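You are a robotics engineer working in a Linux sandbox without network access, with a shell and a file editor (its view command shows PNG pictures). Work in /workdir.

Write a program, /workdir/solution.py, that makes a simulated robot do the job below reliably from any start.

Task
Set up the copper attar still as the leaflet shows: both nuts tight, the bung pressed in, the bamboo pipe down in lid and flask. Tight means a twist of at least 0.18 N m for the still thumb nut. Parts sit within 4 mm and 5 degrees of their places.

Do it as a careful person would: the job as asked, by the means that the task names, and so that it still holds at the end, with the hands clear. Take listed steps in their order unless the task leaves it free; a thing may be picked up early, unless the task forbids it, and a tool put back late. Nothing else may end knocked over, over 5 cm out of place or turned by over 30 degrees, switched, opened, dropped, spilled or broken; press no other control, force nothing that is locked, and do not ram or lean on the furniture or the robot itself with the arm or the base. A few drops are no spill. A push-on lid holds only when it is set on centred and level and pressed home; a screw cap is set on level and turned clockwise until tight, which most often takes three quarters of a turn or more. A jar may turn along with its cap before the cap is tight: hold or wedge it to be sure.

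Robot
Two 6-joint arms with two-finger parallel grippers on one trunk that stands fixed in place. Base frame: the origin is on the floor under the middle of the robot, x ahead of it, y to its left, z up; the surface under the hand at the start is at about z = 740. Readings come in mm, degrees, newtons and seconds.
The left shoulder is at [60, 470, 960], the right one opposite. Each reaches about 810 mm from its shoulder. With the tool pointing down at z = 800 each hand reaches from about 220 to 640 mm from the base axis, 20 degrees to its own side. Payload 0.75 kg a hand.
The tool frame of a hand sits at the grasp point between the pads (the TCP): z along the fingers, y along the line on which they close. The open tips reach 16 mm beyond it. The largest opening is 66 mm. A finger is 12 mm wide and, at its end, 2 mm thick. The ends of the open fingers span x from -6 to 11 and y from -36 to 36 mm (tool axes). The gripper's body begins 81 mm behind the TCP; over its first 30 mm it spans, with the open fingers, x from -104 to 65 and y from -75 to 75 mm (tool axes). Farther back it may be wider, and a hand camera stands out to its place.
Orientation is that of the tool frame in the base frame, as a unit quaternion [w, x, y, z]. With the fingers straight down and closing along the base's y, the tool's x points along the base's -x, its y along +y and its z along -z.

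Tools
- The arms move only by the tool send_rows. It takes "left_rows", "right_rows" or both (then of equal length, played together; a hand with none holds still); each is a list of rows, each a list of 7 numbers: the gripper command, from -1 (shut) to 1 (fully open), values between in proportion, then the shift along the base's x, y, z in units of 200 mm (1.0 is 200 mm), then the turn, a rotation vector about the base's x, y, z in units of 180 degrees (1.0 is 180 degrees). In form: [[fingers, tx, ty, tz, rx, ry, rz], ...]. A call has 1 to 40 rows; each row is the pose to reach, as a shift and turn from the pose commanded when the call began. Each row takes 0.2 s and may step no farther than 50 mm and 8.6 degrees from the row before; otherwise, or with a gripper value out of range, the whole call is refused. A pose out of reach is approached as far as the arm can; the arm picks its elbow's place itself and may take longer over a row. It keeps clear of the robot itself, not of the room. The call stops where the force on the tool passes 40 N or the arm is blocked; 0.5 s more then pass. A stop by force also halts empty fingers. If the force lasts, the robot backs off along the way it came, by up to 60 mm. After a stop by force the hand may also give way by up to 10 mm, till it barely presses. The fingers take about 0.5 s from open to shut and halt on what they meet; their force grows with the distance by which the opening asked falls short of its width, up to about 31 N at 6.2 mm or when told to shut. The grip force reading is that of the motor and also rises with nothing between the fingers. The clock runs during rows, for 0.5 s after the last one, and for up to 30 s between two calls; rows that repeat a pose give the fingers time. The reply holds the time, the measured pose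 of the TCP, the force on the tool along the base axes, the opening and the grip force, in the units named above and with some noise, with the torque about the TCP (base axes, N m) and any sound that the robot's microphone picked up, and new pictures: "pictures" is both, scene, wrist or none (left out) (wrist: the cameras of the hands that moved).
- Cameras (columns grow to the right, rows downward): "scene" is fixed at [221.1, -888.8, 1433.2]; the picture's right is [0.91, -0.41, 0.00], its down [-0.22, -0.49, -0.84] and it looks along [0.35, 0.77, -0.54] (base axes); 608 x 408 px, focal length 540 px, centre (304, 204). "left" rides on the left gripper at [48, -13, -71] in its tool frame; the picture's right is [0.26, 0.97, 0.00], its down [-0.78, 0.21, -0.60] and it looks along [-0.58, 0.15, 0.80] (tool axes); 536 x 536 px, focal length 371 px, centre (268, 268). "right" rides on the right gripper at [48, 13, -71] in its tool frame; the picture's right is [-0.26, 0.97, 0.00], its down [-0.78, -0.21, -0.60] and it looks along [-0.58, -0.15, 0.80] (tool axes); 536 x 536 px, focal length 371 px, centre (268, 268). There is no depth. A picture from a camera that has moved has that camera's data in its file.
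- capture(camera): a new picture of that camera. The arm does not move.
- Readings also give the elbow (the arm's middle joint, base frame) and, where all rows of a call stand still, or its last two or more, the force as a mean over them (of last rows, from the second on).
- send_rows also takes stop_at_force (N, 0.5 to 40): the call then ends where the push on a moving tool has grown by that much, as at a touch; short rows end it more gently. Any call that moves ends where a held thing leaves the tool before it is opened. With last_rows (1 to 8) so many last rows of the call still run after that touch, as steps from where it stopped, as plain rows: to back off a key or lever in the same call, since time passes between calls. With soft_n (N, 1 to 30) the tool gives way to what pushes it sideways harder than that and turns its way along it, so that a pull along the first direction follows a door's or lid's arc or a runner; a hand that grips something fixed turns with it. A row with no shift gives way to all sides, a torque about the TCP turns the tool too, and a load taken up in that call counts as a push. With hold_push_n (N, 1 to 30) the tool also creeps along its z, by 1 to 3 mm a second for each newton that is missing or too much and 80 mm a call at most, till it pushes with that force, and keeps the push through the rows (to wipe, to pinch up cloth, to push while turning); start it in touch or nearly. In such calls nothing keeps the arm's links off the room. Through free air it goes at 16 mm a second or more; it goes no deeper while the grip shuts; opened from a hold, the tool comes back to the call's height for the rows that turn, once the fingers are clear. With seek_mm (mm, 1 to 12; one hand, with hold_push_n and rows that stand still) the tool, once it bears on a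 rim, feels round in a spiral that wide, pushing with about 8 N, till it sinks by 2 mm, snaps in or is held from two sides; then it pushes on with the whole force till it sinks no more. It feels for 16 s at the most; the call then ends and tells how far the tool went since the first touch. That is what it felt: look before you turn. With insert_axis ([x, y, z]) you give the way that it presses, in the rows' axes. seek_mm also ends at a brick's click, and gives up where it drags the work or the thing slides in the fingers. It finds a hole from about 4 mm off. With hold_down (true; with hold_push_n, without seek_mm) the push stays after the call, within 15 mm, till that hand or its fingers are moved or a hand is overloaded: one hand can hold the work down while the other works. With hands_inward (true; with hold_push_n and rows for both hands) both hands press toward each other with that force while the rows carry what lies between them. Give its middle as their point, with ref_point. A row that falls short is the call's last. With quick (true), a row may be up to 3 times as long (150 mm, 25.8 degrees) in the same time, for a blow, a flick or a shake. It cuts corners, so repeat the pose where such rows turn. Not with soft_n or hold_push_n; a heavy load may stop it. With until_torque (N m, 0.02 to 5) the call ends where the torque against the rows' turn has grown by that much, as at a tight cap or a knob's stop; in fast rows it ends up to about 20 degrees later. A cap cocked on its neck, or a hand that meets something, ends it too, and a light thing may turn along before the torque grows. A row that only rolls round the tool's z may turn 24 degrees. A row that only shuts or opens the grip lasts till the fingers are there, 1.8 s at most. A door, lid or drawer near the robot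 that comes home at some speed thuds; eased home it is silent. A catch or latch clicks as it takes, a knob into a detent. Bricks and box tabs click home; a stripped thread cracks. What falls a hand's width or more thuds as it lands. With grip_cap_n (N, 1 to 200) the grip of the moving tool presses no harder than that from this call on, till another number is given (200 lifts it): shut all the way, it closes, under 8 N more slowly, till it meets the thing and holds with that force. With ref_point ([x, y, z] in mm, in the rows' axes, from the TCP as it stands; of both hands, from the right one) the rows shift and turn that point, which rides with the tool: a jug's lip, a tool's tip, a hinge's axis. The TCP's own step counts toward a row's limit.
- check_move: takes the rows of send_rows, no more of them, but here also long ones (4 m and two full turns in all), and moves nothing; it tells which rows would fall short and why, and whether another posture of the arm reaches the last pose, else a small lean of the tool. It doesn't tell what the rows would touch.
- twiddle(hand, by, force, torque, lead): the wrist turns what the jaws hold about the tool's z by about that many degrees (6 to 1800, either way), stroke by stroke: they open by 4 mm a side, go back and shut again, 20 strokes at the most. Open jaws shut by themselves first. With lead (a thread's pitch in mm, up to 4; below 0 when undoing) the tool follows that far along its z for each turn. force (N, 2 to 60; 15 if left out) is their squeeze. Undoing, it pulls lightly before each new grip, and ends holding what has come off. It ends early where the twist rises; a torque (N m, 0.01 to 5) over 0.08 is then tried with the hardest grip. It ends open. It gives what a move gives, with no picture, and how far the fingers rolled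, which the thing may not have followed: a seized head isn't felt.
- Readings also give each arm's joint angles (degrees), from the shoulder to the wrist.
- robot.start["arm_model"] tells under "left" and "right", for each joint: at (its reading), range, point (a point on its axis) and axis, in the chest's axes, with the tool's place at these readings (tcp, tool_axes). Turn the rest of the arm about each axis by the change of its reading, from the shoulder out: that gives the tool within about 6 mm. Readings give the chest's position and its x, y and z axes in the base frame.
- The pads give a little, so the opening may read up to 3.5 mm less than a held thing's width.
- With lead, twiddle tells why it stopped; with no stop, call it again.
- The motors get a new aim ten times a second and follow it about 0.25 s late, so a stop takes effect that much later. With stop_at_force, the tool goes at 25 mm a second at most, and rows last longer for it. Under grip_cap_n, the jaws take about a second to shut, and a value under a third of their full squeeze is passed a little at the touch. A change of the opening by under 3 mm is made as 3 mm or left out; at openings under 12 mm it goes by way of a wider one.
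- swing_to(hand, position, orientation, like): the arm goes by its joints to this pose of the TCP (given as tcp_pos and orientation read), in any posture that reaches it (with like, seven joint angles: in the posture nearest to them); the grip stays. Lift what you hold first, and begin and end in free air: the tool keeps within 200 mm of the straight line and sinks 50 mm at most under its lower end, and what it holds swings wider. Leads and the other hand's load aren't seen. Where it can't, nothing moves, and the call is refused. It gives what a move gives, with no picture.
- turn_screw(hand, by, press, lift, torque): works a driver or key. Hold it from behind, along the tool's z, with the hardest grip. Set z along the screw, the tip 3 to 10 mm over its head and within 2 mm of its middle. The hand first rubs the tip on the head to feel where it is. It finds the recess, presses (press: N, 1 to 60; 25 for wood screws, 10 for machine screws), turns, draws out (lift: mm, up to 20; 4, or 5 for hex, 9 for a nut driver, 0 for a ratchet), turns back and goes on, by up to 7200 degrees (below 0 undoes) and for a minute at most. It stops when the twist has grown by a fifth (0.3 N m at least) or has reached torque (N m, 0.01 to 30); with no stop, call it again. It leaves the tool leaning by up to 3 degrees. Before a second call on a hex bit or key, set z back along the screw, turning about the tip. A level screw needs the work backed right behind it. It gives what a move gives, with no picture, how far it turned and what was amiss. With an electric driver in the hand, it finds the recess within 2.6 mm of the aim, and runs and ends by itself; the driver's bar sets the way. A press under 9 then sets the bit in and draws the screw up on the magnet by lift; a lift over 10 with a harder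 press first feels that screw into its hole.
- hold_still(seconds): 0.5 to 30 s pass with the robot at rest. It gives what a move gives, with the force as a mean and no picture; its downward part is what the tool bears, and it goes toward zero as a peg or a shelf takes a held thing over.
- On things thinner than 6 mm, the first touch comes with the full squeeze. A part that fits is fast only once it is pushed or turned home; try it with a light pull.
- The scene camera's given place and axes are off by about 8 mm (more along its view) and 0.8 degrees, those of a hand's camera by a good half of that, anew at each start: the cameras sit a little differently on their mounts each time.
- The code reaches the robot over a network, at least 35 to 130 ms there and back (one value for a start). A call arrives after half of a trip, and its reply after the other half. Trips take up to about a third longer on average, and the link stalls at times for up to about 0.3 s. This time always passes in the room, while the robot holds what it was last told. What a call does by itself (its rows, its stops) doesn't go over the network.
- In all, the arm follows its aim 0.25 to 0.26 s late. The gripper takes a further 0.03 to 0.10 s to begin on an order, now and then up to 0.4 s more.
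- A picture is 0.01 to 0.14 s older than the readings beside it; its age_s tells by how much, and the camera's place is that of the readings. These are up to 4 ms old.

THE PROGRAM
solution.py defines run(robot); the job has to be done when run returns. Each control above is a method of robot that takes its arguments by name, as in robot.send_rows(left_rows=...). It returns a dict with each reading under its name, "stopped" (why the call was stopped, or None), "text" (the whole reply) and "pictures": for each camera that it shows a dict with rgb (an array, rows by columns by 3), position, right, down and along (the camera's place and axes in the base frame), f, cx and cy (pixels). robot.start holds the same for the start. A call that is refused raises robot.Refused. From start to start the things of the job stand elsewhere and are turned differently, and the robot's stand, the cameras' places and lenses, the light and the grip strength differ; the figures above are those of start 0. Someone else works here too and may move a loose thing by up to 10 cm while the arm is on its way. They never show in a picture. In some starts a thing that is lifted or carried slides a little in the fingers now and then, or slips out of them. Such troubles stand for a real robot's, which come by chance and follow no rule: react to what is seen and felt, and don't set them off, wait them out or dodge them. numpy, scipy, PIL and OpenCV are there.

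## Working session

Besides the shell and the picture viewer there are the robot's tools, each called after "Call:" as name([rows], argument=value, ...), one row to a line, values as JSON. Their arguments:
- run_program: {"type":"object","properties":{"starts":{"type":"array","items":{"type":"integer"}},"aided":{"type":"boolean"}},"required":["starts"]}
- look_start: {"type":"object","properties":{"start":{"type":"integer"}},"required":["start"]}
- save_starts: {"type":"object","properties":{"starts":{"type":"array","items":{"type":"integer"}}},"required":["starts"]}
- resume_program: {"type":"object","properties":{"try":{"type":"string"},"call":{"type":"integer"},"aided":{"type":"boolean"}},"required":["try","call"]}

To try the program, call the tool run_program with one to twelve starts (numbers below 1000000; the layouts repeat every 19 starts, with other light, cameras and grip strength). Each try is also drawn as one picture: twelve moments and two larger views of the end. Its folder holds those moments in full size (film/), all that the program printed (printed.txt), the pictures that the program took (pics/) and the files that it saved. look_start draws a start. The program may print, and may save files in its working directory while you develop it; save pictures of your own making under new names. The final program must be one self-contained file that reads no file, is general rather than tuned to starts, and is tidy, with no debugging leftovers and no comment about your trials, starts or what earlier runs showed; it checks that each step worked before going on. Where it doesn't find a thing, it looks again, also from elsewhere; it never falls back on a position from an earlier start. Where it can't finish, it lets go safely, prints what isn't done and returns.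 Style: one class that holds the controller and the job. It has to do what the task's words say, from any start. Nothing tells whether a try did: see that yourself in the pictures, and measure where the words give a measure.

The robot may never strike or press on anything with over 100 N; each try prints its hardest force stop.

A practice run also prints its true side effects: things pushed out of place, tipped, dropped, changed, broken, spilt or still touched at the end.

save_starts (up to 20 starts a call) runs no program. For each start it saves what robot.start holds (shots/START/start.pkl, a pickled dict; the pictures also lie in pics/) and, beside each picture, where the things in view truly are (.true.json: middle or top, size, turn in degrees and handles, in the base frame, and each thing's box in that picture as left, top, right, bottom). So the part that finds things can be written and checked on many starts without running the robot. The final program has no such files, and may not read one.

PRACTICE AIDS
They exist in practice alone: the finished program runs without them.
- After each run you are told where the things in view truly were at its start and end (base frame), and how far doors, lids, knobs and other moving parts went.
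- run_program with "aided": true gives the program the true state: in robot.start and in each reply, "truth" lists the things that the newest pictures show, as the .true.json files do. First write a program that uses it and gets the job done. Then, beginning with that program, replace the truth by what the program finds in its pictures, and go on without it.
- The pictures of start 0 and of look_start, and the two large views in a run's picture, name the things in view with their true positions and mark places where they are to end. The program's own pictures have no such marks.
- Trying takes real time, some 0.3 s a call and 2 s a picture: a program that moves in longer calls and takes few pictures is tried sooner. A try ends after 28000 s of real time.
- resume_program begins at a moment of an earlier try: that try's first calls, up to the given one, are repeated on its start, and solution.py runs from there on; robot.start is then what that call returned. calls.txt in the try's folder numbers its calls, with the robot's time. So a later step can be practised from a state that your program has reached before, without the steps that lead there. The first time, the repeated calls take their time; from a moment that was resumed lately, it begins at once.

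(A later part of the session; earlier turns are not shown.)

```bash
cd /workdir; cat src/f_*.py
```

```text
class StillBuilder:
    """Moves the arms, keeps track of the parts and puts the still together."""

    def __init__(self, robot):
        self.robot = robot
        self.reply = robot.start
        self.arms = [
            Record(name=name, side=side, body=body_points(side), error=np.zeros(18), foot=SAME, tip=SAME,
                   nominal=None, mount=None, lens=None, window=None, grey=None,
                   command=None, aim=None, slack=np.zeros(6), trim=np.zeros(6), drag=3.0, in_step=False,
                   parked=True, opening=66.0, held=None, in_hand=None, plan=None)
            for name, side in (("left", 1), ("right", -1))]
        self.things = {}
        self.outlying = np.zeros(MAP_CELLS)
        self.built = ["stove"]
        self.searches = 0
        self.threads = {name: Record(turns=0.0, torques=[], excess=0.0) for name in NUTS}

    # ------------------------------------------------------------ moving

    def other(self, arm):
        return self.arms[arm is self.arms[0]]

    def reading(self, arm, what):
        return np.array(self.reply[f"{arm.name}_{what}"])

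    def read_pose(self, arm):
        pose = shift(*self.reading(arm, "tcp_pos"))
        pose[:3, :3] = Rotation.from_quat(self.reading(arm, "orientation")[[1, 2, 3, 0]]).as_matrix()
        return pose

    def joints(self, arm):
        return joint_angles(arm.side, self.read_pose(arm))

    def tool(self, arm, joints=None):
        """Where the tool truly is at these joint readings (by default: now)."""
        joints = self.joints(arm) if joints is None else joints
        return arm.foot @ tool_pose(arm.side, joints + arm.error[:6]) @ arm.tip

    @staticmethod
    def solve(arm, poses):
        """The joint readings at which the tool truly has these poses, as far as the joints allow."""
        low, high = JOINT_LOW - 2, JOINT_HIGH + 2
        joints = joint_angles(arm.side, inverse(arm.foot) @ poses @ inverse(arm.tip), low[2] + arm.error[2])
        return np.clip(joints - arm.error[:6], low, high)

    def swing(self, arm, joints):
        """An absolute move through free air, after which the commanded pose is known."""
        pose = tool_pose(arm.side, joints)
        orientation = Rotation.from_matrix(pose[:3, :3]).as_quat()[[3, 0, 1, 2]]
        self.reply = self.robot.swing_to(hand=arm.name, position=pose[:3, 3].tolist(),
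                                         orientation=orientation.tolist())
        arm.command, arm.aim, arm.in_step = pose, self.joints(arm), True
        arm.trim = np.zeros(6)

    def lose_step(self, arm):
        """Goes on from where the arm has come to rest, after a call that has ended by itself."""
        arm.aim, arm.trim, arm.in_step = self.joints(arm), np.zeros(6), False
        arm.command, arm.slack = tool_pose(arm.side, arm.aim - servo_lag(arm.aim)[0]), np.zeros(6)

    def send(self, arm, commands, **options):
        """Plays commanded poses as rows."""
        poses = [arm.command]
        for command in commands:
            poses += self.between(poses[-1], command, 40)
        for first in range(1, len(poses), 20):
            batch = poses[first:first + 20]
            steps = [difference(pose, arm.command) / np.repeat([200, 180], 3) for pose in batch]
            rows = [[float(np.clip(arm.opening / 33 - 1, -1, 1)), *step.tolist()] for step in steps]
            self.reply = self.robot.send_rows(**{f"{arm.name}_rows": rows}, **options)
            arm.command = batch[-1]
            if arm.held:
                self.things[arm.held].pose = self.tool(arm) @ arm.in_hand
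            if self.reply["stopped"] or "out of reach" in self.reply["text"]:
                reason = self.reply["stopped"] or "out of reach"
                self.lose_step(arm)
                arm.held = None if "left the tool" in reason else arm.held
                raise RuntimeError(f"the {arm.name} arm stopped: {reason}")

    def follow(self, arm, path, rest=1, **options):
        """Goes through joint readings, a row for each, allowing for sag and friction."""
        commands = []
        for joints in path:
            arm.slack = np.clip(arm.slack + (joints - arm.aim) / 0.6, -1, 1)
            arm.aim = joints
            sag, friction = servo_lag(joints)
            commands.append(tool_pose(arm.side, joints - sag + friction * arm.slack + arm.trim))
        self.send(arm, commands + commands[-1:] * rest, **options)

    @staticmethod
    def between(start, goal, pace):
        """Poses on the straight way to the goal, at most pace mm or a fifth as many degrees apart."""
        way = difference(goal, start)
        count = int(max(length(way[:3]), 5 * length(way[3:])) / pace) + 1
        return [about(start[:3, 3], motion(way * (k + 1) / count)) @ start for k in range(count)]

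    def glide(self, arm, goal, pace=8, **options):
        """Moves the tool along a straight line."""
        poses = np.array(self.between(self.tool(arm, arm.aim), goal, pace))
        self.follow(arm, self.solve(arm, poses), **options)

    def rise(self, arm, by, pace=6):
        self.glide(arm, shift(z=by) @ self.tool(arm, arm.aim), pace)

    def steer(self, arm, goal, keys):
        """Trims the joints towards a pose; tells whether that still takes no more than free air would.

        The large joints move in jerks, so the wrist does the fine work.
        """
        joints = self.joints(arm)
        error, screws = self.solve(arm, goal) - joints, joint_screws(arm.side, joints + arm.error[:6])
        sideways = [(screws[:, :3] + np.cross(screws[:, 3:], key))[:, :2] for key in apply(goal, keys)]
        effect = np.hstack([*sideways, 20 * screws[:, 3:]]).T
        reaches = [length((apply(pose, -HAND * UP) - shoulder(arm.side))[:2]) for pose in (goal, self.tool(arm))]
        change = error * np.repeat([abs(error[0]) > 0.2, np.ptp(reaches) > 2.5, 0], [1, 2, 3])
        change[3:] = np.linalg.lstsq(effect[:, 3:], effect @ (error - change), rcond=None)[0]
        arm.slack = np.where(change * arm.slack < -0.05, 0.2 * np.sign(change), arm.slack)
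        trim = arm.trim + np.repeat([0.7, 0.5], 3) * change
        free = (abs(trim) < MOST_TRIM).all()
        DEBUG and not free and print(" SAT", np.round(trim, 1), end="")
        arm.trim = trim if free else arm.trim / 2
        return free

    def lower(self, arm, goal, end, keys, within=np.inf, under=2.5, past=-np.inf):
        """Lowers the tool to a height over a pose, or till it is borne; tells the height that it reached.

        On the way it steers its key points to within this distance of their plumb lines. Where it
        overshoots by more than under, it comes back up, unless it is past the given height.
        """
        def offsets(joints=None):
            return apply(self.tool(arm, joints), keys) - apply(goal, keys)

        aimed, height, behind = offsets(arm.aim)[:, Z].mean(), offsets()[:, Z].mean(), 0.0
        for count in range(22):
            if -under < height - end < 0.8 and length(offsets()[:, :2]).max() < within + 0.05 * count:
                break
            if count and np.isfinite(within) and not self.steer(arm, shift(z=height) @ goal, keys):
                within = np.inf
            step = np.clip(min(height - end, max(0.6 * (height - end), 1.5)), -5, 3 if behind else 16 if count else 6)
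            step *= not -under < step < 0.8
            aimed -= step
            self.glide(arm, shift(z=aimed) @ goal, 4)
            before, height = height, offsets()[:, Z].mean()
            behind = behind + step - (before - height) if before - height < 0.6 * step and step > 0 else 0.0
            push = self.reading(arm, "wrist_force")[Z] - arm.drag
            DEBUG and print(" %.1f/%.1f%s" % (height, length(offsets()[:, :2]).max(), "!%d" % push if push > 1.5 else ""), end="")
            if height < past or behind > 12 or push > (2.5 if behind > 3 else 10):
                break
            if step > 5 and not behind and not arm.held:
                arm.drag += 0.3 * push
            if count > 2 and length(offsets()[:, :2].mean(axis=0)) > 15:
                raise RuntimeError(f"the {arm.name} hand is held off its way")
        DEBUG and print(" |", end="")
        return height

    def feel_for_hole(self, arm):
        """Lets the robot move the held part round on the rim that bears it, till it sinks in."""
        with contextlib.suppress(RuntimeError):
            self.send(arm, [arm.command] * 5, hold_push_n=3, seek_mm=5, insert_axis=[0, 0, -1])
        self.lose_step(arm)

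    def press(self, arm, force):
        """Bears straight down, ever harder, and eases off again; tells whether something snapped in.

        Each joint is told to go as far ahead as its spring needs for a plumb force.
        """
        screws = joint_screws(arm.side, self.joints(arm) + arm.error[:6])
        sinking = -(screws[:, :3] + np.cross(screws[:, 3:], apply(self.tool(arm), FINGERTIPS).mean(axis=0)))[:, Z]
        ahead = np.degrees(sinking) / JOINT_STIFFNESS
        arm.aim, arm.slack = self.joints(arm), np.clip(sinking, -1, 1)
        snapped = False
        for newtons in np.linspace(5, force, 9):
            arm.trim = newtons * ahead
            self.follow(arm, [arm.aim], rest=3)
            DEBUG and print("   press %.0f" % newtons, np.round(self.tool(arm)[:3, 3] - self.tool(arm, arm.aim)[:3, 3], 1), self.reading(arm, "mean force"), self.reading(arm, "finger_gap"))
            if snapped or length(self.reading(arm, "wrist_force")) > 35:
                break
            snapped = "snap" in self.reply.get("heard", "")
        for share in (0.7, 0.5, 0.0):
            arm.trim = share * arm.trim
            self.follow(arm, [arm.aim])
        return snapped

    def set_fingers(self, arm, opening):
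        arm.opening = opening
        self.send(arm, [arm.command] * 3)

    def limbs(self, arm):
        """The arm as things, which block views and ways."""
        tool, gap = self.tool(arm), self.reading(arm, "finger_gap")
        return [Record(shape=FOREARM_SHAPE, pose=joint_frames(arm.side, self.joints(arm))[3]),
                Record(shape=HAND_SHAPE, pose=tool),
                *(Record(shape=FINGER_SHAPE, pose=tool @ turn(Z, angle) @ shift(y=gap / 2)) for angle in (0, 180))]

    def free_room(self, *left_out, beside=None):
        """Height maps of the table, without some things and with a wide berth round an arm."""
        things = [thing for name, thing in self.things.items() if name not in left_out]
        if beside and not beside.parked:
            things += [Record(shape=limb.shape, pose=shift(x, y) @ limb.pose)
                       for limb in self.limbs(beside)[:2] for x in (-20, 20) for y in (-20, 20)]
        return height_maps(things)

    def hand_clearance(self, arm, maps, poses, joints):
        """How clear the hand, its load and the forearm stay at each pose."""
        points = [arm.body, finger_points(self.reading(arm, "finger_gap") if arm.held else 66)]
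        if arm.held:
            points.append(apply(arm.in_hand, self.things[arm.held].shape.points[::4]))
        return clearance(maps, np.hstack([carried(poses, np.vstack(points)), forearm_points(poses, joints)]))

    def raised(self, arm, joints, height):
        """The posture with the tool lifted to a height, and drawn in where the arm is too short."""
        pose = self.tool(arm, joints)
        pose[Z, 3] = max(pose[Z, 3], height)
        inward = -turn(Z, joints[0])[:3, X]
        while self.solve(arm, pose)[2] < min(JOINT_LOW[2], joints[2] - 0.1):
            pose = shift(*inward * 3) @ pose
        return self.solve(arm, pose)

    def route(self, arm, goal, height, pace):
        """Joint readings, a row apart, that lead up to a height, across and down to the goal."""
        stops = np.array([arm.aim, self.raised(arm, arm.aim, height), self.raised(arm, goal, height), goal])
        path = []
        for start, end in zip(stops, stops[1:]):
            way = difference(self.tool(arm, end), self.tool(arm, start))
            extent = max(length(way[:3]), 5 * length(way[3:]), 4 * abs(end - start).max())
            even = np.linspace(0, 1, 2 + int(1.3 * extent / pace))[1:, None]
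            path += list(start + (end - start) * (even - 0.05 * np.sin(2 * np.pi * even)))

    def travel(self, arm, goal, alone=True):
        """Takes the hand to a pose by the lowest route that keeps clear of things."""
        if alone and not self.other(arm).held:
            self.park(self.other(arm))
        arm.parked = False
        if not arm.in_step:
            self.rise(arm, 50)
            self.swing(arm, arm.aim)
        maps, routes = self.free_room(arm.held, beside=self.other(arm)), []
        joints = self.solve(arm, goal)
        hanging = self.tool(arm)[Z, 3] - self.things[arm.held].pose[Z, 3] if arm.held else 0
        lowest = CRUISING + hanging if length((goal - self.tool(arm))[:2, 3]) > 60 else TABLE
        for height in np.arange(lowest, TABLE + 420, 40):
            path = np.vstack([arm.aim, self.route(arm, joints, height, 12)])
            kept = self.hand_clearance(arm, maps, np.array([self.tool(arm, q) for q in path]), path)
            steps = np.arange(len(kept))
            wanted = np.minimum(np.minimum(kept[0] + steps, kept[-1] + steps[::-1]) - 2, MARGINS[-1])
            routes.append((np.maximum(wanted - kept, 0).sum(), height))
            if routes[-1][0] == 0:
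                break
        arm.trim = np.zeros(6)
        self.follow(arm, self.route(arm, joints, min(routes)[1], 24 if arm.held else 38))

    def park(self, arm):
        if not arm.parked:
            self.travel(arm, reach_pose(arm.side, *PARKED), alone=False)
            arm.parked = True
```

```bash
cd /workdir; cat src/h_*.py
```

```text
    # ------------------------------------------------------------ planning

    def posture_costs(self, arm, maps, poses, stroke, opening):
        """How awkward each tool pose is, with a straight stroke upward from it (inf: impossible)."""
        joints, costs = self.solve(arm, poses), np.full(poses.shape[:-2], np.inf)
        room = np.minimum(joint_room(joints), joint_room(self.solve(arm, shift(z=stroke) @ poses)))
        tilt = lean(poses @ DOWN)
        able = (room > -1.5) & (tilt < 62)
        costs[able] = (tilt[able] / 22) ** 2 + crowding(maps, poses[able], arm.body, opening)
        costs[able] += 20 / (1 + np.maximum(room[able], 0)) + 40 * np.maximum(-room[able], 0)
        costs[able] += np.where(clearance(maps, forearm_points(poses[able], joints[able])) < 10, np.inf, 0)
        return costs

    def grasp_costs(self, name, maps, poses, stroke):
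        """Posture costs of a part's grasps, by arm, grip, tilt and yaw."""
        return np.array([[self.posture_costs(arm, maps, tools, stroke, hold.opening)
                          for tools, hold in zip(poses, grips_of(name))] for arm in self.arms])

    def seat_pose(self, name):
        under = SEATS[name].base
        base = self.things[under].pose if under in self.built else self.seat_pose(under)
        if name == "flask":
            base = shift(*(base - self.things["stove"].pose)[:3, 3]) @ self.things["stove"].pose
        if name == "pipe":
            span = (base[:3, 3] - apply(self.things["lid"].pose, 50 * UP)) * (1, 1, 0)
            base = shift(*base[:3, 3] - span / 2) @ turn(Z, np.degrees(np.arctan2(span[Y], span[X])))
        return base @ SEATS[name].at

    def free_spots(self, name, maps):
        """Places on the table with room to set a part down, spread over what the arms reach."""
        if name == "pipe":
            return [self.things["rack"].pose @ shift(z=STANDS_AT[name][0])] if "rack" in self.things else []
        room = CELL * cv2.distanceTransform(np.uint8((self.outlying < 16) & (maps[0] < TABLE + 1)), cv2.DIST_L2, 5)
        needed = length(shape_of(name).points[:, :2]).max() + 10
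        spots = []
        for x, y in itertools.product((230, 390), range(-560, 560, 160)):
            block_of = np.stack(np.meshgrid(x + np.arange(0, 160, 8), y + np.arange(0, 160, 8)), axis=-1).reshape(-1, 2)
            spare = np.minimum(room[map_cells(block_of)], block_of[:, X] - 190) - needed
            if spare.max() > 0:
                spots.append(shift(*block_of[np.minimum(spare, 50).argmax()], TABLE))
        return spots

    def plan(self, name, aside=False, change=None):
        """Chooses arm and grasp for taking a part to its seat, or to a spot from where that works better.

        With a change, the part is only to be moved by that much where it is.
        """
        thing, maps = self.things[name], self.free_room(name)
        if not thing.shape.period:
            level = np.cross(UP, thing.pose[:3, Z]) @ thing.pose[:3, :3]
            thing.pose = thing.pose @ turn(Z, np.degrees(np.arctan2(level[Y], level[X])))
        grasps, own = grasps_of(name)
        period = thing.shape.period
        picking = own + self.grasp_costs(name, maps, thing.pose @ grasps, 40)
        if change is None:
            seated = shift(z=SEATS[name].short) @ self.seat_pose(name)
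            placing = best_by_symmetry(self.grasp_costs(name, maps, seated @ grasps, SEATS[name].top + HOVER), period)
        else:
            placing = self.grasp_costs(name, self.free_room(name, *self.built), change @ thing.pose @ grasps, 40)
        placing[:, [hold.rake != 0 for hold in grips_of(name)]] = np.inf
        options = [] if aside else [(picking + placing, None)]
        if aside or change is None and (picking + placing).min() > picking.min() + placing.min() + 5:
            for spot in self.free_spots(name, maps):
                there = self.grasp_costs(name, maps, spot @ grasps, 40)
                for yaw in range(0, period % 360 or 1, 10):
                    turned_there = np.roll(there, -yaw // 10, axis=-1)
                    onward = (own + turned_there + placing).min() - own.min() + 4
                    options.append((picking + best_by_symmetry(turned_there, period) + onward, spot @ turn(Z, yaw)))
        costs, spot = min(options, key=lambda option: option[0].min(), default=(picking + np.inf, None))
        choice = np.unravel_index(costs.argmin(), costs.shape)
        plans = [Record(arm=self.arms[choice[0]], hold=grips_of(name)[choice[1]],
                        grasp=grasps[choice[1:]], source=thing.pose, spot=spot, cost=costs.min())]
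        if not period and lean(thing.pose) > 30 and costs.min() > RIGHTING_COST:
            plans += self.righting_plans(name, maps)
        best = min(plans, key=lambda plan: plan.cost)
        if np.isinf(best.cost):
            raise RuntimeError(f"no grasp takes the {name} to its place")
        return best

    def righting_plans(self, name, maps):
        """Grasps on a round part that has fallen over, each with a spot to set it down as nearly upright as may be."""
        thing, with_it, plans = self.things[name], self.free_room(), []
        attitudes = np.array([resting(thing.shape, turn(X, slant) @ turn(Z, spin * side))
                              for slant in range(0, 130, 15) for spin in (60, 90, 120) for side in BOTH])
        spots = np.reshape([spot @ turn(Z, yaw) @ attitudes
                            for spot in self.free_spots(name, maps) for yaw in range(0, 360, 30)], (-1, 4, 4))
        for arm, hold, tilt in itertools.product(self.arms, grips_of(name), range(0, 360, 10)):
            grasps = turn(Z, GRIP_YAWS) @ hold.at @ shift(z=2.5) @ turn(Y, tilt) @ HANGING
            picking = hold.cost + self.posture_costs(arm, with_it, thing.pose @ grasps, 40, hold.opening)
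            if len(spots) and not hold.rake and np.isfinite(picking.min()):
                there = self.posture_costs(arm, maps, spots @ grasps[0], 40, hold.opening) + 0.6 * lean(spots)
                plans.append(Record(arm=arm, hold=hold, grasp=grasps[picking.argmin()], source=thing.pose,
                                    spot=spots[there.argmin()], cost=RIGHTING_COST + picking.min() + there.min()))
        return plans

    # ------------------------------------------------------------ handling

    def confirm(self, arm, name):
        """Looks at a part from where the hand is, and corrects its place unless other things hide it."""
        view, before = self.photograph(arm), self.things[name].pose
        if self.best_pose([view], name, [before], SLIDING, (10, 6, 4)) < SEEN:
            self.things[name].pose = before
            if self.edges_in(view, name).count > 30:
                raise RuntimeError(f"the {name} isn't where it was")

    def approach(self, name, plan):
        plan.arm.plan, plan.arm.opening = plan, 66
        self.travel(plan.arm, shift(z=40) @ self.things[name].pose @ plan.grasp)
        self.confirm(plan.arm, name)

    def take_hold(self, name, plan):
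        arm = plan.arm
        self.approach(name, plan)
        arm.opening = plan.hold.opening
        self.lower(arm, self.things[name].pose @ plan.grasp, 6, FINGERTIPS, 2)
        self.confirm(arm, name)
        self.lower(arm, self.things[name].pose @ plan.grasp, 0, FINGERTIPS, 0.8)
        self.set_fingers(arm, plan.hold.width + 3)
        self.set_fingers(arm, 0)
        self.check_grip(arm, name, plan.hold)
        in_hand = inverse(self.tool(arm)) @ self.things[name].pose
        centring = plan.hold.rake - apply(in_hand @ plan.grasp, FINGERTIPS)[:, Y].mean()
        arm.held, arm.in_hand = name, shift(y=centring) @ in_hand

    def pick(self, name, plan):
        self.take_hold(name, plan)
        self.rise(plan.arm, 40, 5)
        self.check_grip(plan.arm, name, plan.hold)

    def check_grip(self, arm, name, hold):
        if abs(self.reading(arm, "finger_gap") + 1.5 - hold.width) > 4.5:
            raise RuntimeError(f"the {name} isn't in the fingers")

    def let_go(self, arm, opening=0.0):
        gap = self.reading(arm, "finger_gap")
        arm.held = None
        self.set_fingers(arm, gap + 4)
        self.set_fingers(arm, max(opening, gap + 10))
        self.rise(arm, 50)

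    def stack(self, name, without=None):
        """A part, with those that shift along with it."""
        mates = [part for stack in STACKS if name in stack for part in stack]
        return [name] + [part for part in mates if part in self.built and part not in (name, without)]

    def track(self, views, name, spread):
        """Sees where a part of the closed pot is now; the others have slid along with it."""
        before = self.things[name].pose
        score = self.refit(views, [name], spread)
        moved = (self.things[name].pose - before)[:2, 3]
        if score < SEEN - 0.1 or length(moved) > 3 * spread[X]:
            self.things[name].pose = before
            raise RuntimeError(f"the {name} isn't where it was")
        for part in {*self.stack("pot"), "lid"} - {name}:
            self.things[part].pose = shift(*moved) @ self.things[part].pose

    def measure(self, arm, bases):
        """Sees, with each camera at hand, where the held part and what it goes onto truly are."""
        views = [self.photograph(each) for each in self.arms if not each.parked]
        for base in bases:
            if base == "lid":
                self.track(views, base, NUDGED)
            else:
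                self.refit(views, self.stack(base), NUDGED)
        name, tool = arm.held, self.tool(arm)
        score = self.refit(views, [name], IN_FINGERS, tool @ shift(*FINGERTIPS.mean(axis=0)))
        if score < SEEN - 0.1:
            raise RuntimeError(f"the {name} doesn't show in the fingers")
        arm.in_hand = inverse(tool) @ self.things[name].pose

    def handiest(self, arm, goal, stroke, opening):
        """Of the turns that leave the held part the same at its goal, the one that suits the arm best."""
        spins = turn(Z, np.arange(0, 360, shape_of(arm.held).period or 5))
        maps = self.free_room(arm.held)
        poses = goal @ spins @ inverse(arm.in_hand)
        costs = np.min([self.posture_costs(arm, maps, shift(z=short) @ poses, stroke, opening) + 5 * short
                        for short in (0, 2, 4)], axis=0)
        if np.isinf(costs.min()):
            raise RuntimeError(f"the {arm.held} sits too awkwardly in the fingers")
        return spins[costs.argmin()]

    def set_down(self, arm, spot):
        name, opening = arm.held, arm.plan.hold.opening
        spot = spot @ self.handiest(arm, spot, HOVER, opening)
        tool = spot @ inverse(arm.in_hand)
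        self.travel(arm, shift(z=HOVER + 10) @ tool)
        self.check_grip(arm, name, arm.plan.hold)
        self.lower(arm, tool, 3, FINGERTIPS, 3)
        self.lower(arm, tool, -5, FINGERTIPS)
        self.let_go(arm, opening)
        self.things[name].pose = spot

    def near_seat(self, name):
        return SEATS[name].base in self.built and self.misfit(name)[0] < 6 and self.misfit(name)[1] < SEATS[name].gate - 2

    def misfit(self, name):
        """How far a part is from its seat: sideways, in height, and by its lean."""
        offset = inverse(self.seat_pose(name)) @ self.things[name].pose
        keys = SEATS[name].keys
        sideways = length((apply(offset, keys)[:, None] - keys)[..., :2]).min(axis=1).max()
        return sideways, (apply(offset, keys) - keys)[:, Z].mean(), lean(offset)

    def sits(self, name, short=0.0, within=3.5):
        sideways, height, slant = self.misfit(name)
        DEBUG and print("  misfit %.1f z%.1f t%.1f" % (sideways, height, slant))
        return sideways < within and -3 - SEATS[name].sunk < height < short + 2.5 and slant < 4.5

    def put_in(self, name, plan):
        """Threads the held part into its seat, and keeps hold of it till it is seen to be there."""
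        arm, place = plan.arm, SEATS[name]
        bases = ["lid"] * (name in (*NUTS, "pipe")) + [place.base]
        hover = place.top + HOVER
        spin = self.handiest(arm, shift(z=place.short) @ self.seat_pose(name), hover, plan.hold.opening)

        def goal():
            return self.seat_pose(name) @ spin @ inverse(arm.in_hand)

        def down_to(height, *precision):
            return self.lower(arm, goal(), height, apply(arm.in_hand, place.keys), *precision)

        self.travel(arm, shift(z=hover) @ goal())
        self.check_grip(arm, name, plan.hold)
        self.look_at(name, [Record(arm=arm, joints=arm.aim)], elevation=25)
        for _ in range(5):
            self.measure(arm, bases)
            if place.play < 2:
                down_to(place.gate + 9, 1.5, 6)
                self.measure(arm, bases)
            height = down_to(place.gate + 2.5, 0.4 * place.play, 2.5, place.gate - 1)
            if height < place.gate + 4.5:
                height = down_to(place.short, 1.2 if place.play > 1 or place.short else np.inf)
            if name in NUTS and height > place.proud + 2.5:
                self.feel_for_hole(arm)
            self.check_grip(arm, name, plan.hold)
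            self.measure(arm, bases)
            if self.sits(name, max(place.proud, place.short)):
                return
            self.rise(arm, hover - self.misfit(name)[1] + 4, 5)
            arm.trim = np.zeros(6)
            if not arm.in_step:
                self.travel(arm, shift(z=hover) @ goal(), alone=False)
        raise RuntimeError(f"the {name} doesn't go into its seat")

    def inspect(self, name, proud):
        """Looks at a part that has been let go; tells whether it is in its seat."""
        views = self.look_at(name, [self.photograph(arm) for arm in self.arms if not arm.parked])
        self.refit(views, self.stack(SEATS[name].base, name), NUDGED)
        score = self.refit(views, [name], IN_SEAT)
        return self.sits(name, proud) and score > SEEN

    def stroke_for(self, name, lowest):
        """The arm and the grasps, in turning order, that make the best stroke on a nut at this place.

        The fingers' flanks keep well clear of the spout, since rubbing on it feels like a tight nut.
        """
        maps, options = self.free_room(name), []
        flanks = np.array([point for point in finger_points(NUT_OPENING - 6) if point[Z] < 0])
        for arm, tilt, skew in itertools.product(self.arms, np.arange(-45, 46, 2.5), (0, -10, 10, -15, 15, -20, 20)):
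            slanted = shift(z=10.5 - skew ** 2 / 300) @ turn(X, skew) @ turn(Y, -tilt) @ HANGING
            grasps = turn(Z, -np.arange(0, 360, STROKE_STEP)) @ slanted
            poses = shift(*lowest) @ grasps
            costs = self.posture_costs(arm, maps, poses, 5, NUT_OPENING) + abs(tilt) / 5 + skew ** 2 / 20
            able = np.isfinite(costs)
            costs[able] += 2 * crowding(maps, poses[able], flanks, NUT_OPENING)
            joints = self.solve(arm, poses)
            costs[abs(joints - np.roll(joints, 1, axis=0)).max(axis=1) > 3 * STROKE_STEP] = np.inf
            for first in np.flatnonzero(np.isfinite(costs)):
                order = (first + np.arange(280 // STROKE_STEP)) % len(costs)
                total = np.maximum.accumulate(costs[order])[1:] + 800 / STROKE_STEP / np.arange(1, len(order))
                options.append((total.min(), arm, grasps[order[:total.argmin() + 2]]))
        cost, *choice = min(options, key=lambda option: option[0], default=[np.inf])
        if np.isinf(cost):
            raise RuntimeError(f"no hand can turn the {name}")
        return choice

    def clearest(self, arm, name, poses):
        """The first of the tool poses from which the lid hides least of a nut."""
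        points = apply(self.things[name].pose, 1.3 * shape_of(name).points[::5])
        sights = ((pose @ arm.mount)[:3, 3] - points for pose in poses)
        return np.argmin([(first_hit(self.things["lid"], points, unit(sight)) < length(sight)).sum() for sight in sights])

    def screw(self, name, turns):
        """Turns a nut clockwise, stroke by stroke, till it has had so many turns in all or is tight.

        It ends early where the pot has slid out of the stroke's reach.
        """
        nut, thread = self.things[name], self.threads[name]
        arm, stroke = self.stroke_for(name, nut.pose[:3, 3] - UP * max(self.misfit(name)[1], 0))

        def poses():
            return shift(*nut.pose[:3, 3]) @ stroke

        def swing_back(first, last):
            self.follow(arm, [arm.aim, *self.solve(arm, poses()[steps_between(first, last)])])

        at = watch = self.clearest(arm, name, poses())
        arm.opening, seen_at, begun = 44, -1.0, thread.turns
        self.travel(arm, shift(z=25) @ poses()[watch])
        self.track([self.photograph(arm)], name, ON_STUD)
        self.lower(arm, poses()[watch], 1, FINGERTIPS, 1.8)
        while thread.turns < turns and not self.is_tight(name):
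            if thread.turns > min(seen_at + 0.4, FEWEST_TURNS):
                swing_back(at, watch)
                self.track([self.photograph(arm)], name, ON_STUD)
                at, seen_at = watch, thread.turns
                if thread.turns > begun and joint_room(self.solve(arm, poses())).min() < -1.9:
                    break
            if at:
                swing_back(at, 0)
            self.lower(arm, poses()[0], 1, FINGERTIPS, 1.8)
            at = self.turn_once(arm, name, poses()[:2 + int(360 * (turns - thread.turns) / STROKE_STEP)])
            DEBUG and print(" end#%d %.2f" % (self.robot.n, thread.turns), np.round(self.tool(arm)[:3, 3] - poses()[at][:3, 3], 1), self.reading(arm, "finger_gap"), np.round(nut.pose[:3, 3], 1))
            arm.opening = NUT_OPENING + max(0, 10 - lean(stroke[0] @ DOWN) / 3)
        self.let_go(arm, arm.opening)

    def turn_once(self, arm, name, poses):
        """Grips a nut and turns it through the poses, feeling its twist; tells at which pose it ended.

        The twist is the torque reading, less what that showed while the nut ran freely. A nut that
        resists works its way out of the fingers, so the stroke ends there for a new grip. Only a
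        twist that is there from a stroke's beginning counts towards tightness.
        """
        thread, path, at, twist = self.threads[name], self.solve(arm, poses), 0, 0.0
        while at < len(path) - 1 and twist < 0.75 * TIGHT:
            piece = path[at + 1:at + (4 if thread.turns > EASY_TURNS else 13)]
            trying = not at and thread.turns > FEWEST_TURNS
            arm.opening = NUT_SQUEEZE
            self.follow(arm, [arm.aim] * (1 + trying) + list(piece), rest=0)
            self.check_grip(arm, name, GRIPS["nut"][0])
            at += len(piece)
            thread.turns += len(piece) * STROKE_STEP / 360
            thread.torques.append(self.reading(arm, "torque")[Z])
            twist = thread.torques[-1] - np.median(thread.torques)
            if trying:
                thread.excess += max(twist - TIGHT, 0)
            DEBUG and print(" %.2f" % thread.torques[-1], end="")
        return at

    def is_tight(self, name):
        """Whether a nut that is down has borne more than the twist asked for: once by far, or time and again."""
        return self.threads[name].excess > 0.6 * TIGHT

    def on_stove(self, name):
        """Where a part stands along and across the stove."""
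        return (inverse(self.things["stove"].pose) @ self.things[name].pose)[:2, 3]

    def see_pot(self):
        """Sees where the closed pot and its spout are on the stove: it can slide on its lugs and rock about them."""
        views = self.look_at("pot", [], 2, 35)
        for name in ("ring", "lid"):
            self.things[name].pose = self.seat_pose(name)
        self.refit(views, ["stove"], NUDGED)
        self.refit(views, ["lid", "pot", "ring"], ROCKED, self.things["pot"].pose @ shift(*LUGS.mean(axis=0)))
        self.refit(views, ["lid"], NUDGED)
        self.things["pot"].pose = self.things["lid"].pose @ inverse(SEATS["lid"].at)
        for name in self.stack("pot")[1:]:
            self.things[name].pose = self.seat_pose(name)
        for name in NUTS:
            self.refit(views, [name], ON_STUD)
        return np.mean([self.on_stove(name) for name in NUTS], axis=0), self.on_stove("lid")

    def see_receiver(self):
        """Sees where spout, tub and flask stand on the stove."""
        for name in ("tub", "flask", "bung"):
            self.things[name].pose = self.seat_pose(name)
        views = self.look_at("flask", self.look_at("lid", [], 1, 50, 60), 2, 45, 30)
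        for names in (["stove"], ["lid"], ["tub"], self.stack("flask")):
            if self.refit(views, names, NUDGED) < SEEN:
                raise RuntimeError(f"the {names[0]} isn't where it was")
        return [self.on_stove(name) for name in ("lid", "tub", "flask")]

    def nudge(self, name, change, lift, keys=np.zeros((1, 3))):
        """Lifts a part a little in its seat and changes its pose, with its key points on a straight way."""
        plan = self.plan(name, change=change)
        arm = plan.arm
        self.take_hold(name, plan)
        start, keys = self.tool(arm), apply(arm.in_hand, keys)
        if lift:
            self.lower(arm, start, lift, keys, 2.5)
            middle = shift(*keys.mean(axis=0))
            way = shift(z=lift) @ self.between(start @ middle, change @ start @ middle, 6) @ inverse(middle)
            self.follow(arm, self.solve(arm, way) + arm.aim - self.solve(arm, shift(z=lift) @ start))
            self.lower(arm, change @ start, lift, keys, 1.2)
        self.lower(arm, change @ start, 0, keys, 0.6)
        self.let_go(arm, plan.hold.opening)

    def along_stove(self, way):
        return shift(*self.things["stove"].pose[:2, :2] @ way)
```

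```bash
cd /workdir; cat src/i_*.py src/z_*.py
```

```text
    # ------------------------------------------------------------ the job

    def get_ready(self, name, again):
        """Finds the parts, and sees to it that the pot won't cut off the way to a nut."""
        self.take_stock()
        for nut in NUTS:
            behind = (self.things[nut].pose - self.seat_pose("pot"))[:2, 3] if nut in self.things else (0, 0)
            if behind[X] > 0 and length(behind) < 180:
                self.persist(self.fetch, nut)

    def fetch(self, name, again):
        self.locate(name)
        self.move_aside(name, self.plan(name, aside=True))

    def move_aside(self, name, plan):
        self.pick(name, plan)
        self.measure(plan.arm, [])
        self.set_down(plan.arm, plan.spot)
        if lean(plan.spot) > 5:
            self.things[name].pose = shift(*apply(plan.spot, shape_of(name).middle)[:2], TABLE)
            self.locate(name)

    def uncover(self, name):
        """Takes away any loose nut that lies on a part or leans against it."""
        def cloud(of):
            return apply(self.things[of].pose, shape_of(of).points[::2])

        for nut in NUTS:
            if nut in self.things and nut not in (name, *self.built) and cdist(cloud(nut), cloud(name)).min() < 3:
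                self.locate(nut)
                if cdist(cloud(nut), cloud(name)).min() < 3:
                    self.move_aside(nut, self.plan(nut, aside=True))

    def install(self, name, again):
        """Takes a part from wherever it is to its seat, by way of the other hand if need be."""
        if again or name not in self.things or name in NUTS:
            self.locate(name)
        if not self.sits(name, SEATS[name].proud):
            self.uncover(name)
            plan = self.plan(name)
            for _ in range(4):
                if plan.spot is not None:
                    self.move_aside(name, plan)
                    plan = self.plan(name)
            self.pick(name, plan)
            self.put_in(name, plan)
            self.let_go(plan.arm, plan.hold.opening)
            if not self.inspect(name, SEATS[name].proud):
                raise RuntimeError(f"the {name} hasn't stayed in its seat")
        self.built.append(name)

    def clamp(self, name, again):
        """Runs the handier nut almost down, so that the lid stays level, and then tightens both."""
        if again:
            self.centre("pot", ATTEMPTS)
        near, far = sorted(NUTS, key=lambda nut: self.things[nut].pose[X, 3])
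        for nut, turns in ((near, EASY_TURNS), (far, MOST_TURNS), (near, MOST_TURNS)):
            while self.threads[nut].turns < turns and not self.is_tight(nut):
                self.screw(nut, turns)
        self.see_pot()
        for nut in NUTS:
            if not (self.is_tight(nut) and self.sits(nut, 1, 6)):
                self.threads[nut].turns, self.threads[nut].excess = FEWEST_TURNS, 0.0
                raise RuntimeError(f"the {nut} isn't down and tight on the {name}")

    def centre(self, name, again):
        """Sets the closed pot straight by its spout, if turning the nuts has shifted it."""
        for leeway in 0.4 * np.arange(4) + again:
            pot, spout = self.see_pot() - np.array([FIRE_X, 0])
            DEBUG and print("  pot", np.round(pot, 1), np.round(spout, 1))
            if self.sits(name, 1, 9) and max(length(pot), length(spout)) < 3.2 + leeway / 3 and spout[X] < leeway - 0.5:
                return
            pose, seated = self.things[name].pose, self.seat_pose(name) @ shift(-0.8, 0, 1)
            seated = seated @ turn(Z, 180 * round(heading(inverse(seated) @ pose) / 180))
            self.nudge("lid", seated @ inverse(pose), 4, apply(inverse(SEATS["lid"].at), LUGS))
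            self.things[name].pose = seated
        raise RuntimeError(f"the {name} doesn't sit straight in the stove")

    def press_home(self, name, again):
        """Presses on the bung's head with the fingertips till it snaps in."""
        if again:
            self.locate(name)
        plan = self.plan(name, change=SAME)
        arm = plan.arm
        self.approach(name, plan)
        arm.opening = 24
        on_top = self.things[name].pose @ shift(z=10.5) @ plan.grasp
        self.lower(arm, on_top, 4, FINGERTIPS, 1)
        self.lower(arm, on_top, -6, FINGERTIPS)
        snapped = self.press(arm, PRESS_FORCE)
        self.rise(arm, 50)
        self.set_fingers(arm, 66)
        if not (self.inspect(name, -1) and (snapped or again)):
            raise RuntimeError(f"the {name} may not be right in")

    def line_up(self, name, again):
        """Shifts tub and flask within their play, till the bung is as far from the spout as the pipe needs."""
        for leeway in 0.15 * np.arange(6) + again:
            spout, tub, flask = self.see_receiver()
            DEBUG and print("  span", np.round(spout, 1), np.round(tub, 1), np.round(flask, 1))
            way = np.array([np.clip(spout[X] + SPAN, TUB_X - 2, TUB_X + 2.6), 0]) - flask
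            if abs(way[X]) < 1 + leeway and length(flask - (TUB_X, 0)) < 3.6:
                return
            if (flask + way - tub)[X] > 2.2 or abs(tub[Y]) > 1.8:
                self.nudge("tub", self.along_stove((TUB_X + 1.8, 0) - tub), 0)
            else:
                self.nudge(name, self.along_stove(way + 0.7 * unit(way)), 4)
        raise RuntimeError(f"the {name} doesn't line up with the spout")

    def free_hands(self):
        """Leaves what is held in its seat or on the table, and draws the hands back."""
        for arm in self.arms:
            name = arm.held
            if name and self.reading(arm, "finger_gap") > arm.plan.hold.width - 6 and name not in self.built \
                    and not self.near_seat(name):
                maps = self.free_room(name)
                spots = sorted(self.free_spots(name, maps),
                               key=lambda spot: abs(length((spot[:3, 3] - shoulder(arm.side))[:2]) - 400))
                for arm.in_hand, spot in itertools.product((arm.in_hand, inverse(arm.plan.grasp)), spots + [arm.plan.source]):
                    with contextlib.suppress(RuntimeError):
                        if arm.held:
                            self.set_down(arm, spot)
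            if arm.held or not arm.parked and arm.opening < 66:
                self.let_go(arm)

    def persist(self, step, name):
        """Does a step, and begins it afresh where it goes wrong; tells whether it got done."""
        for again in range(ATTEMPTS):
            try:
                step(name, again)
                return True
            except (RuntimeError, self.robot.Refused) as trouble:
                print(f"Setback: {trouble}.")
                with contextlib.suppress(RuntimeError, self.robot.Refused):
                    self.free_hands()
        return False

    def run(self):
        after = {NUTS[-1]: [(self.clamp, "lid"), (self.centre, "pot")],
                 "bung": [(self.press_home, "bung"), (self.line_up, "flask")]}
        steps = [(self.get_ready, "parts")]
        for name in SEATS:
            steps += [(self.install, name), *after.get(name, ())]
        while steps and self.persist(*steps[0]):
            del steps[0]
        for arm in self.arms * 2:
            with contextlib.suppress(RuntimeError, self.robot.Refused):
                self.park(arm)
        undone = ", ".join(f"{step.__name__.replace('_', ' ')} {name}" for step, name in steps)
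        print(f"Not done: {undone}." if steps else "The still is set up.")


def run(robot):
    StillBuilder(robot).run()
```

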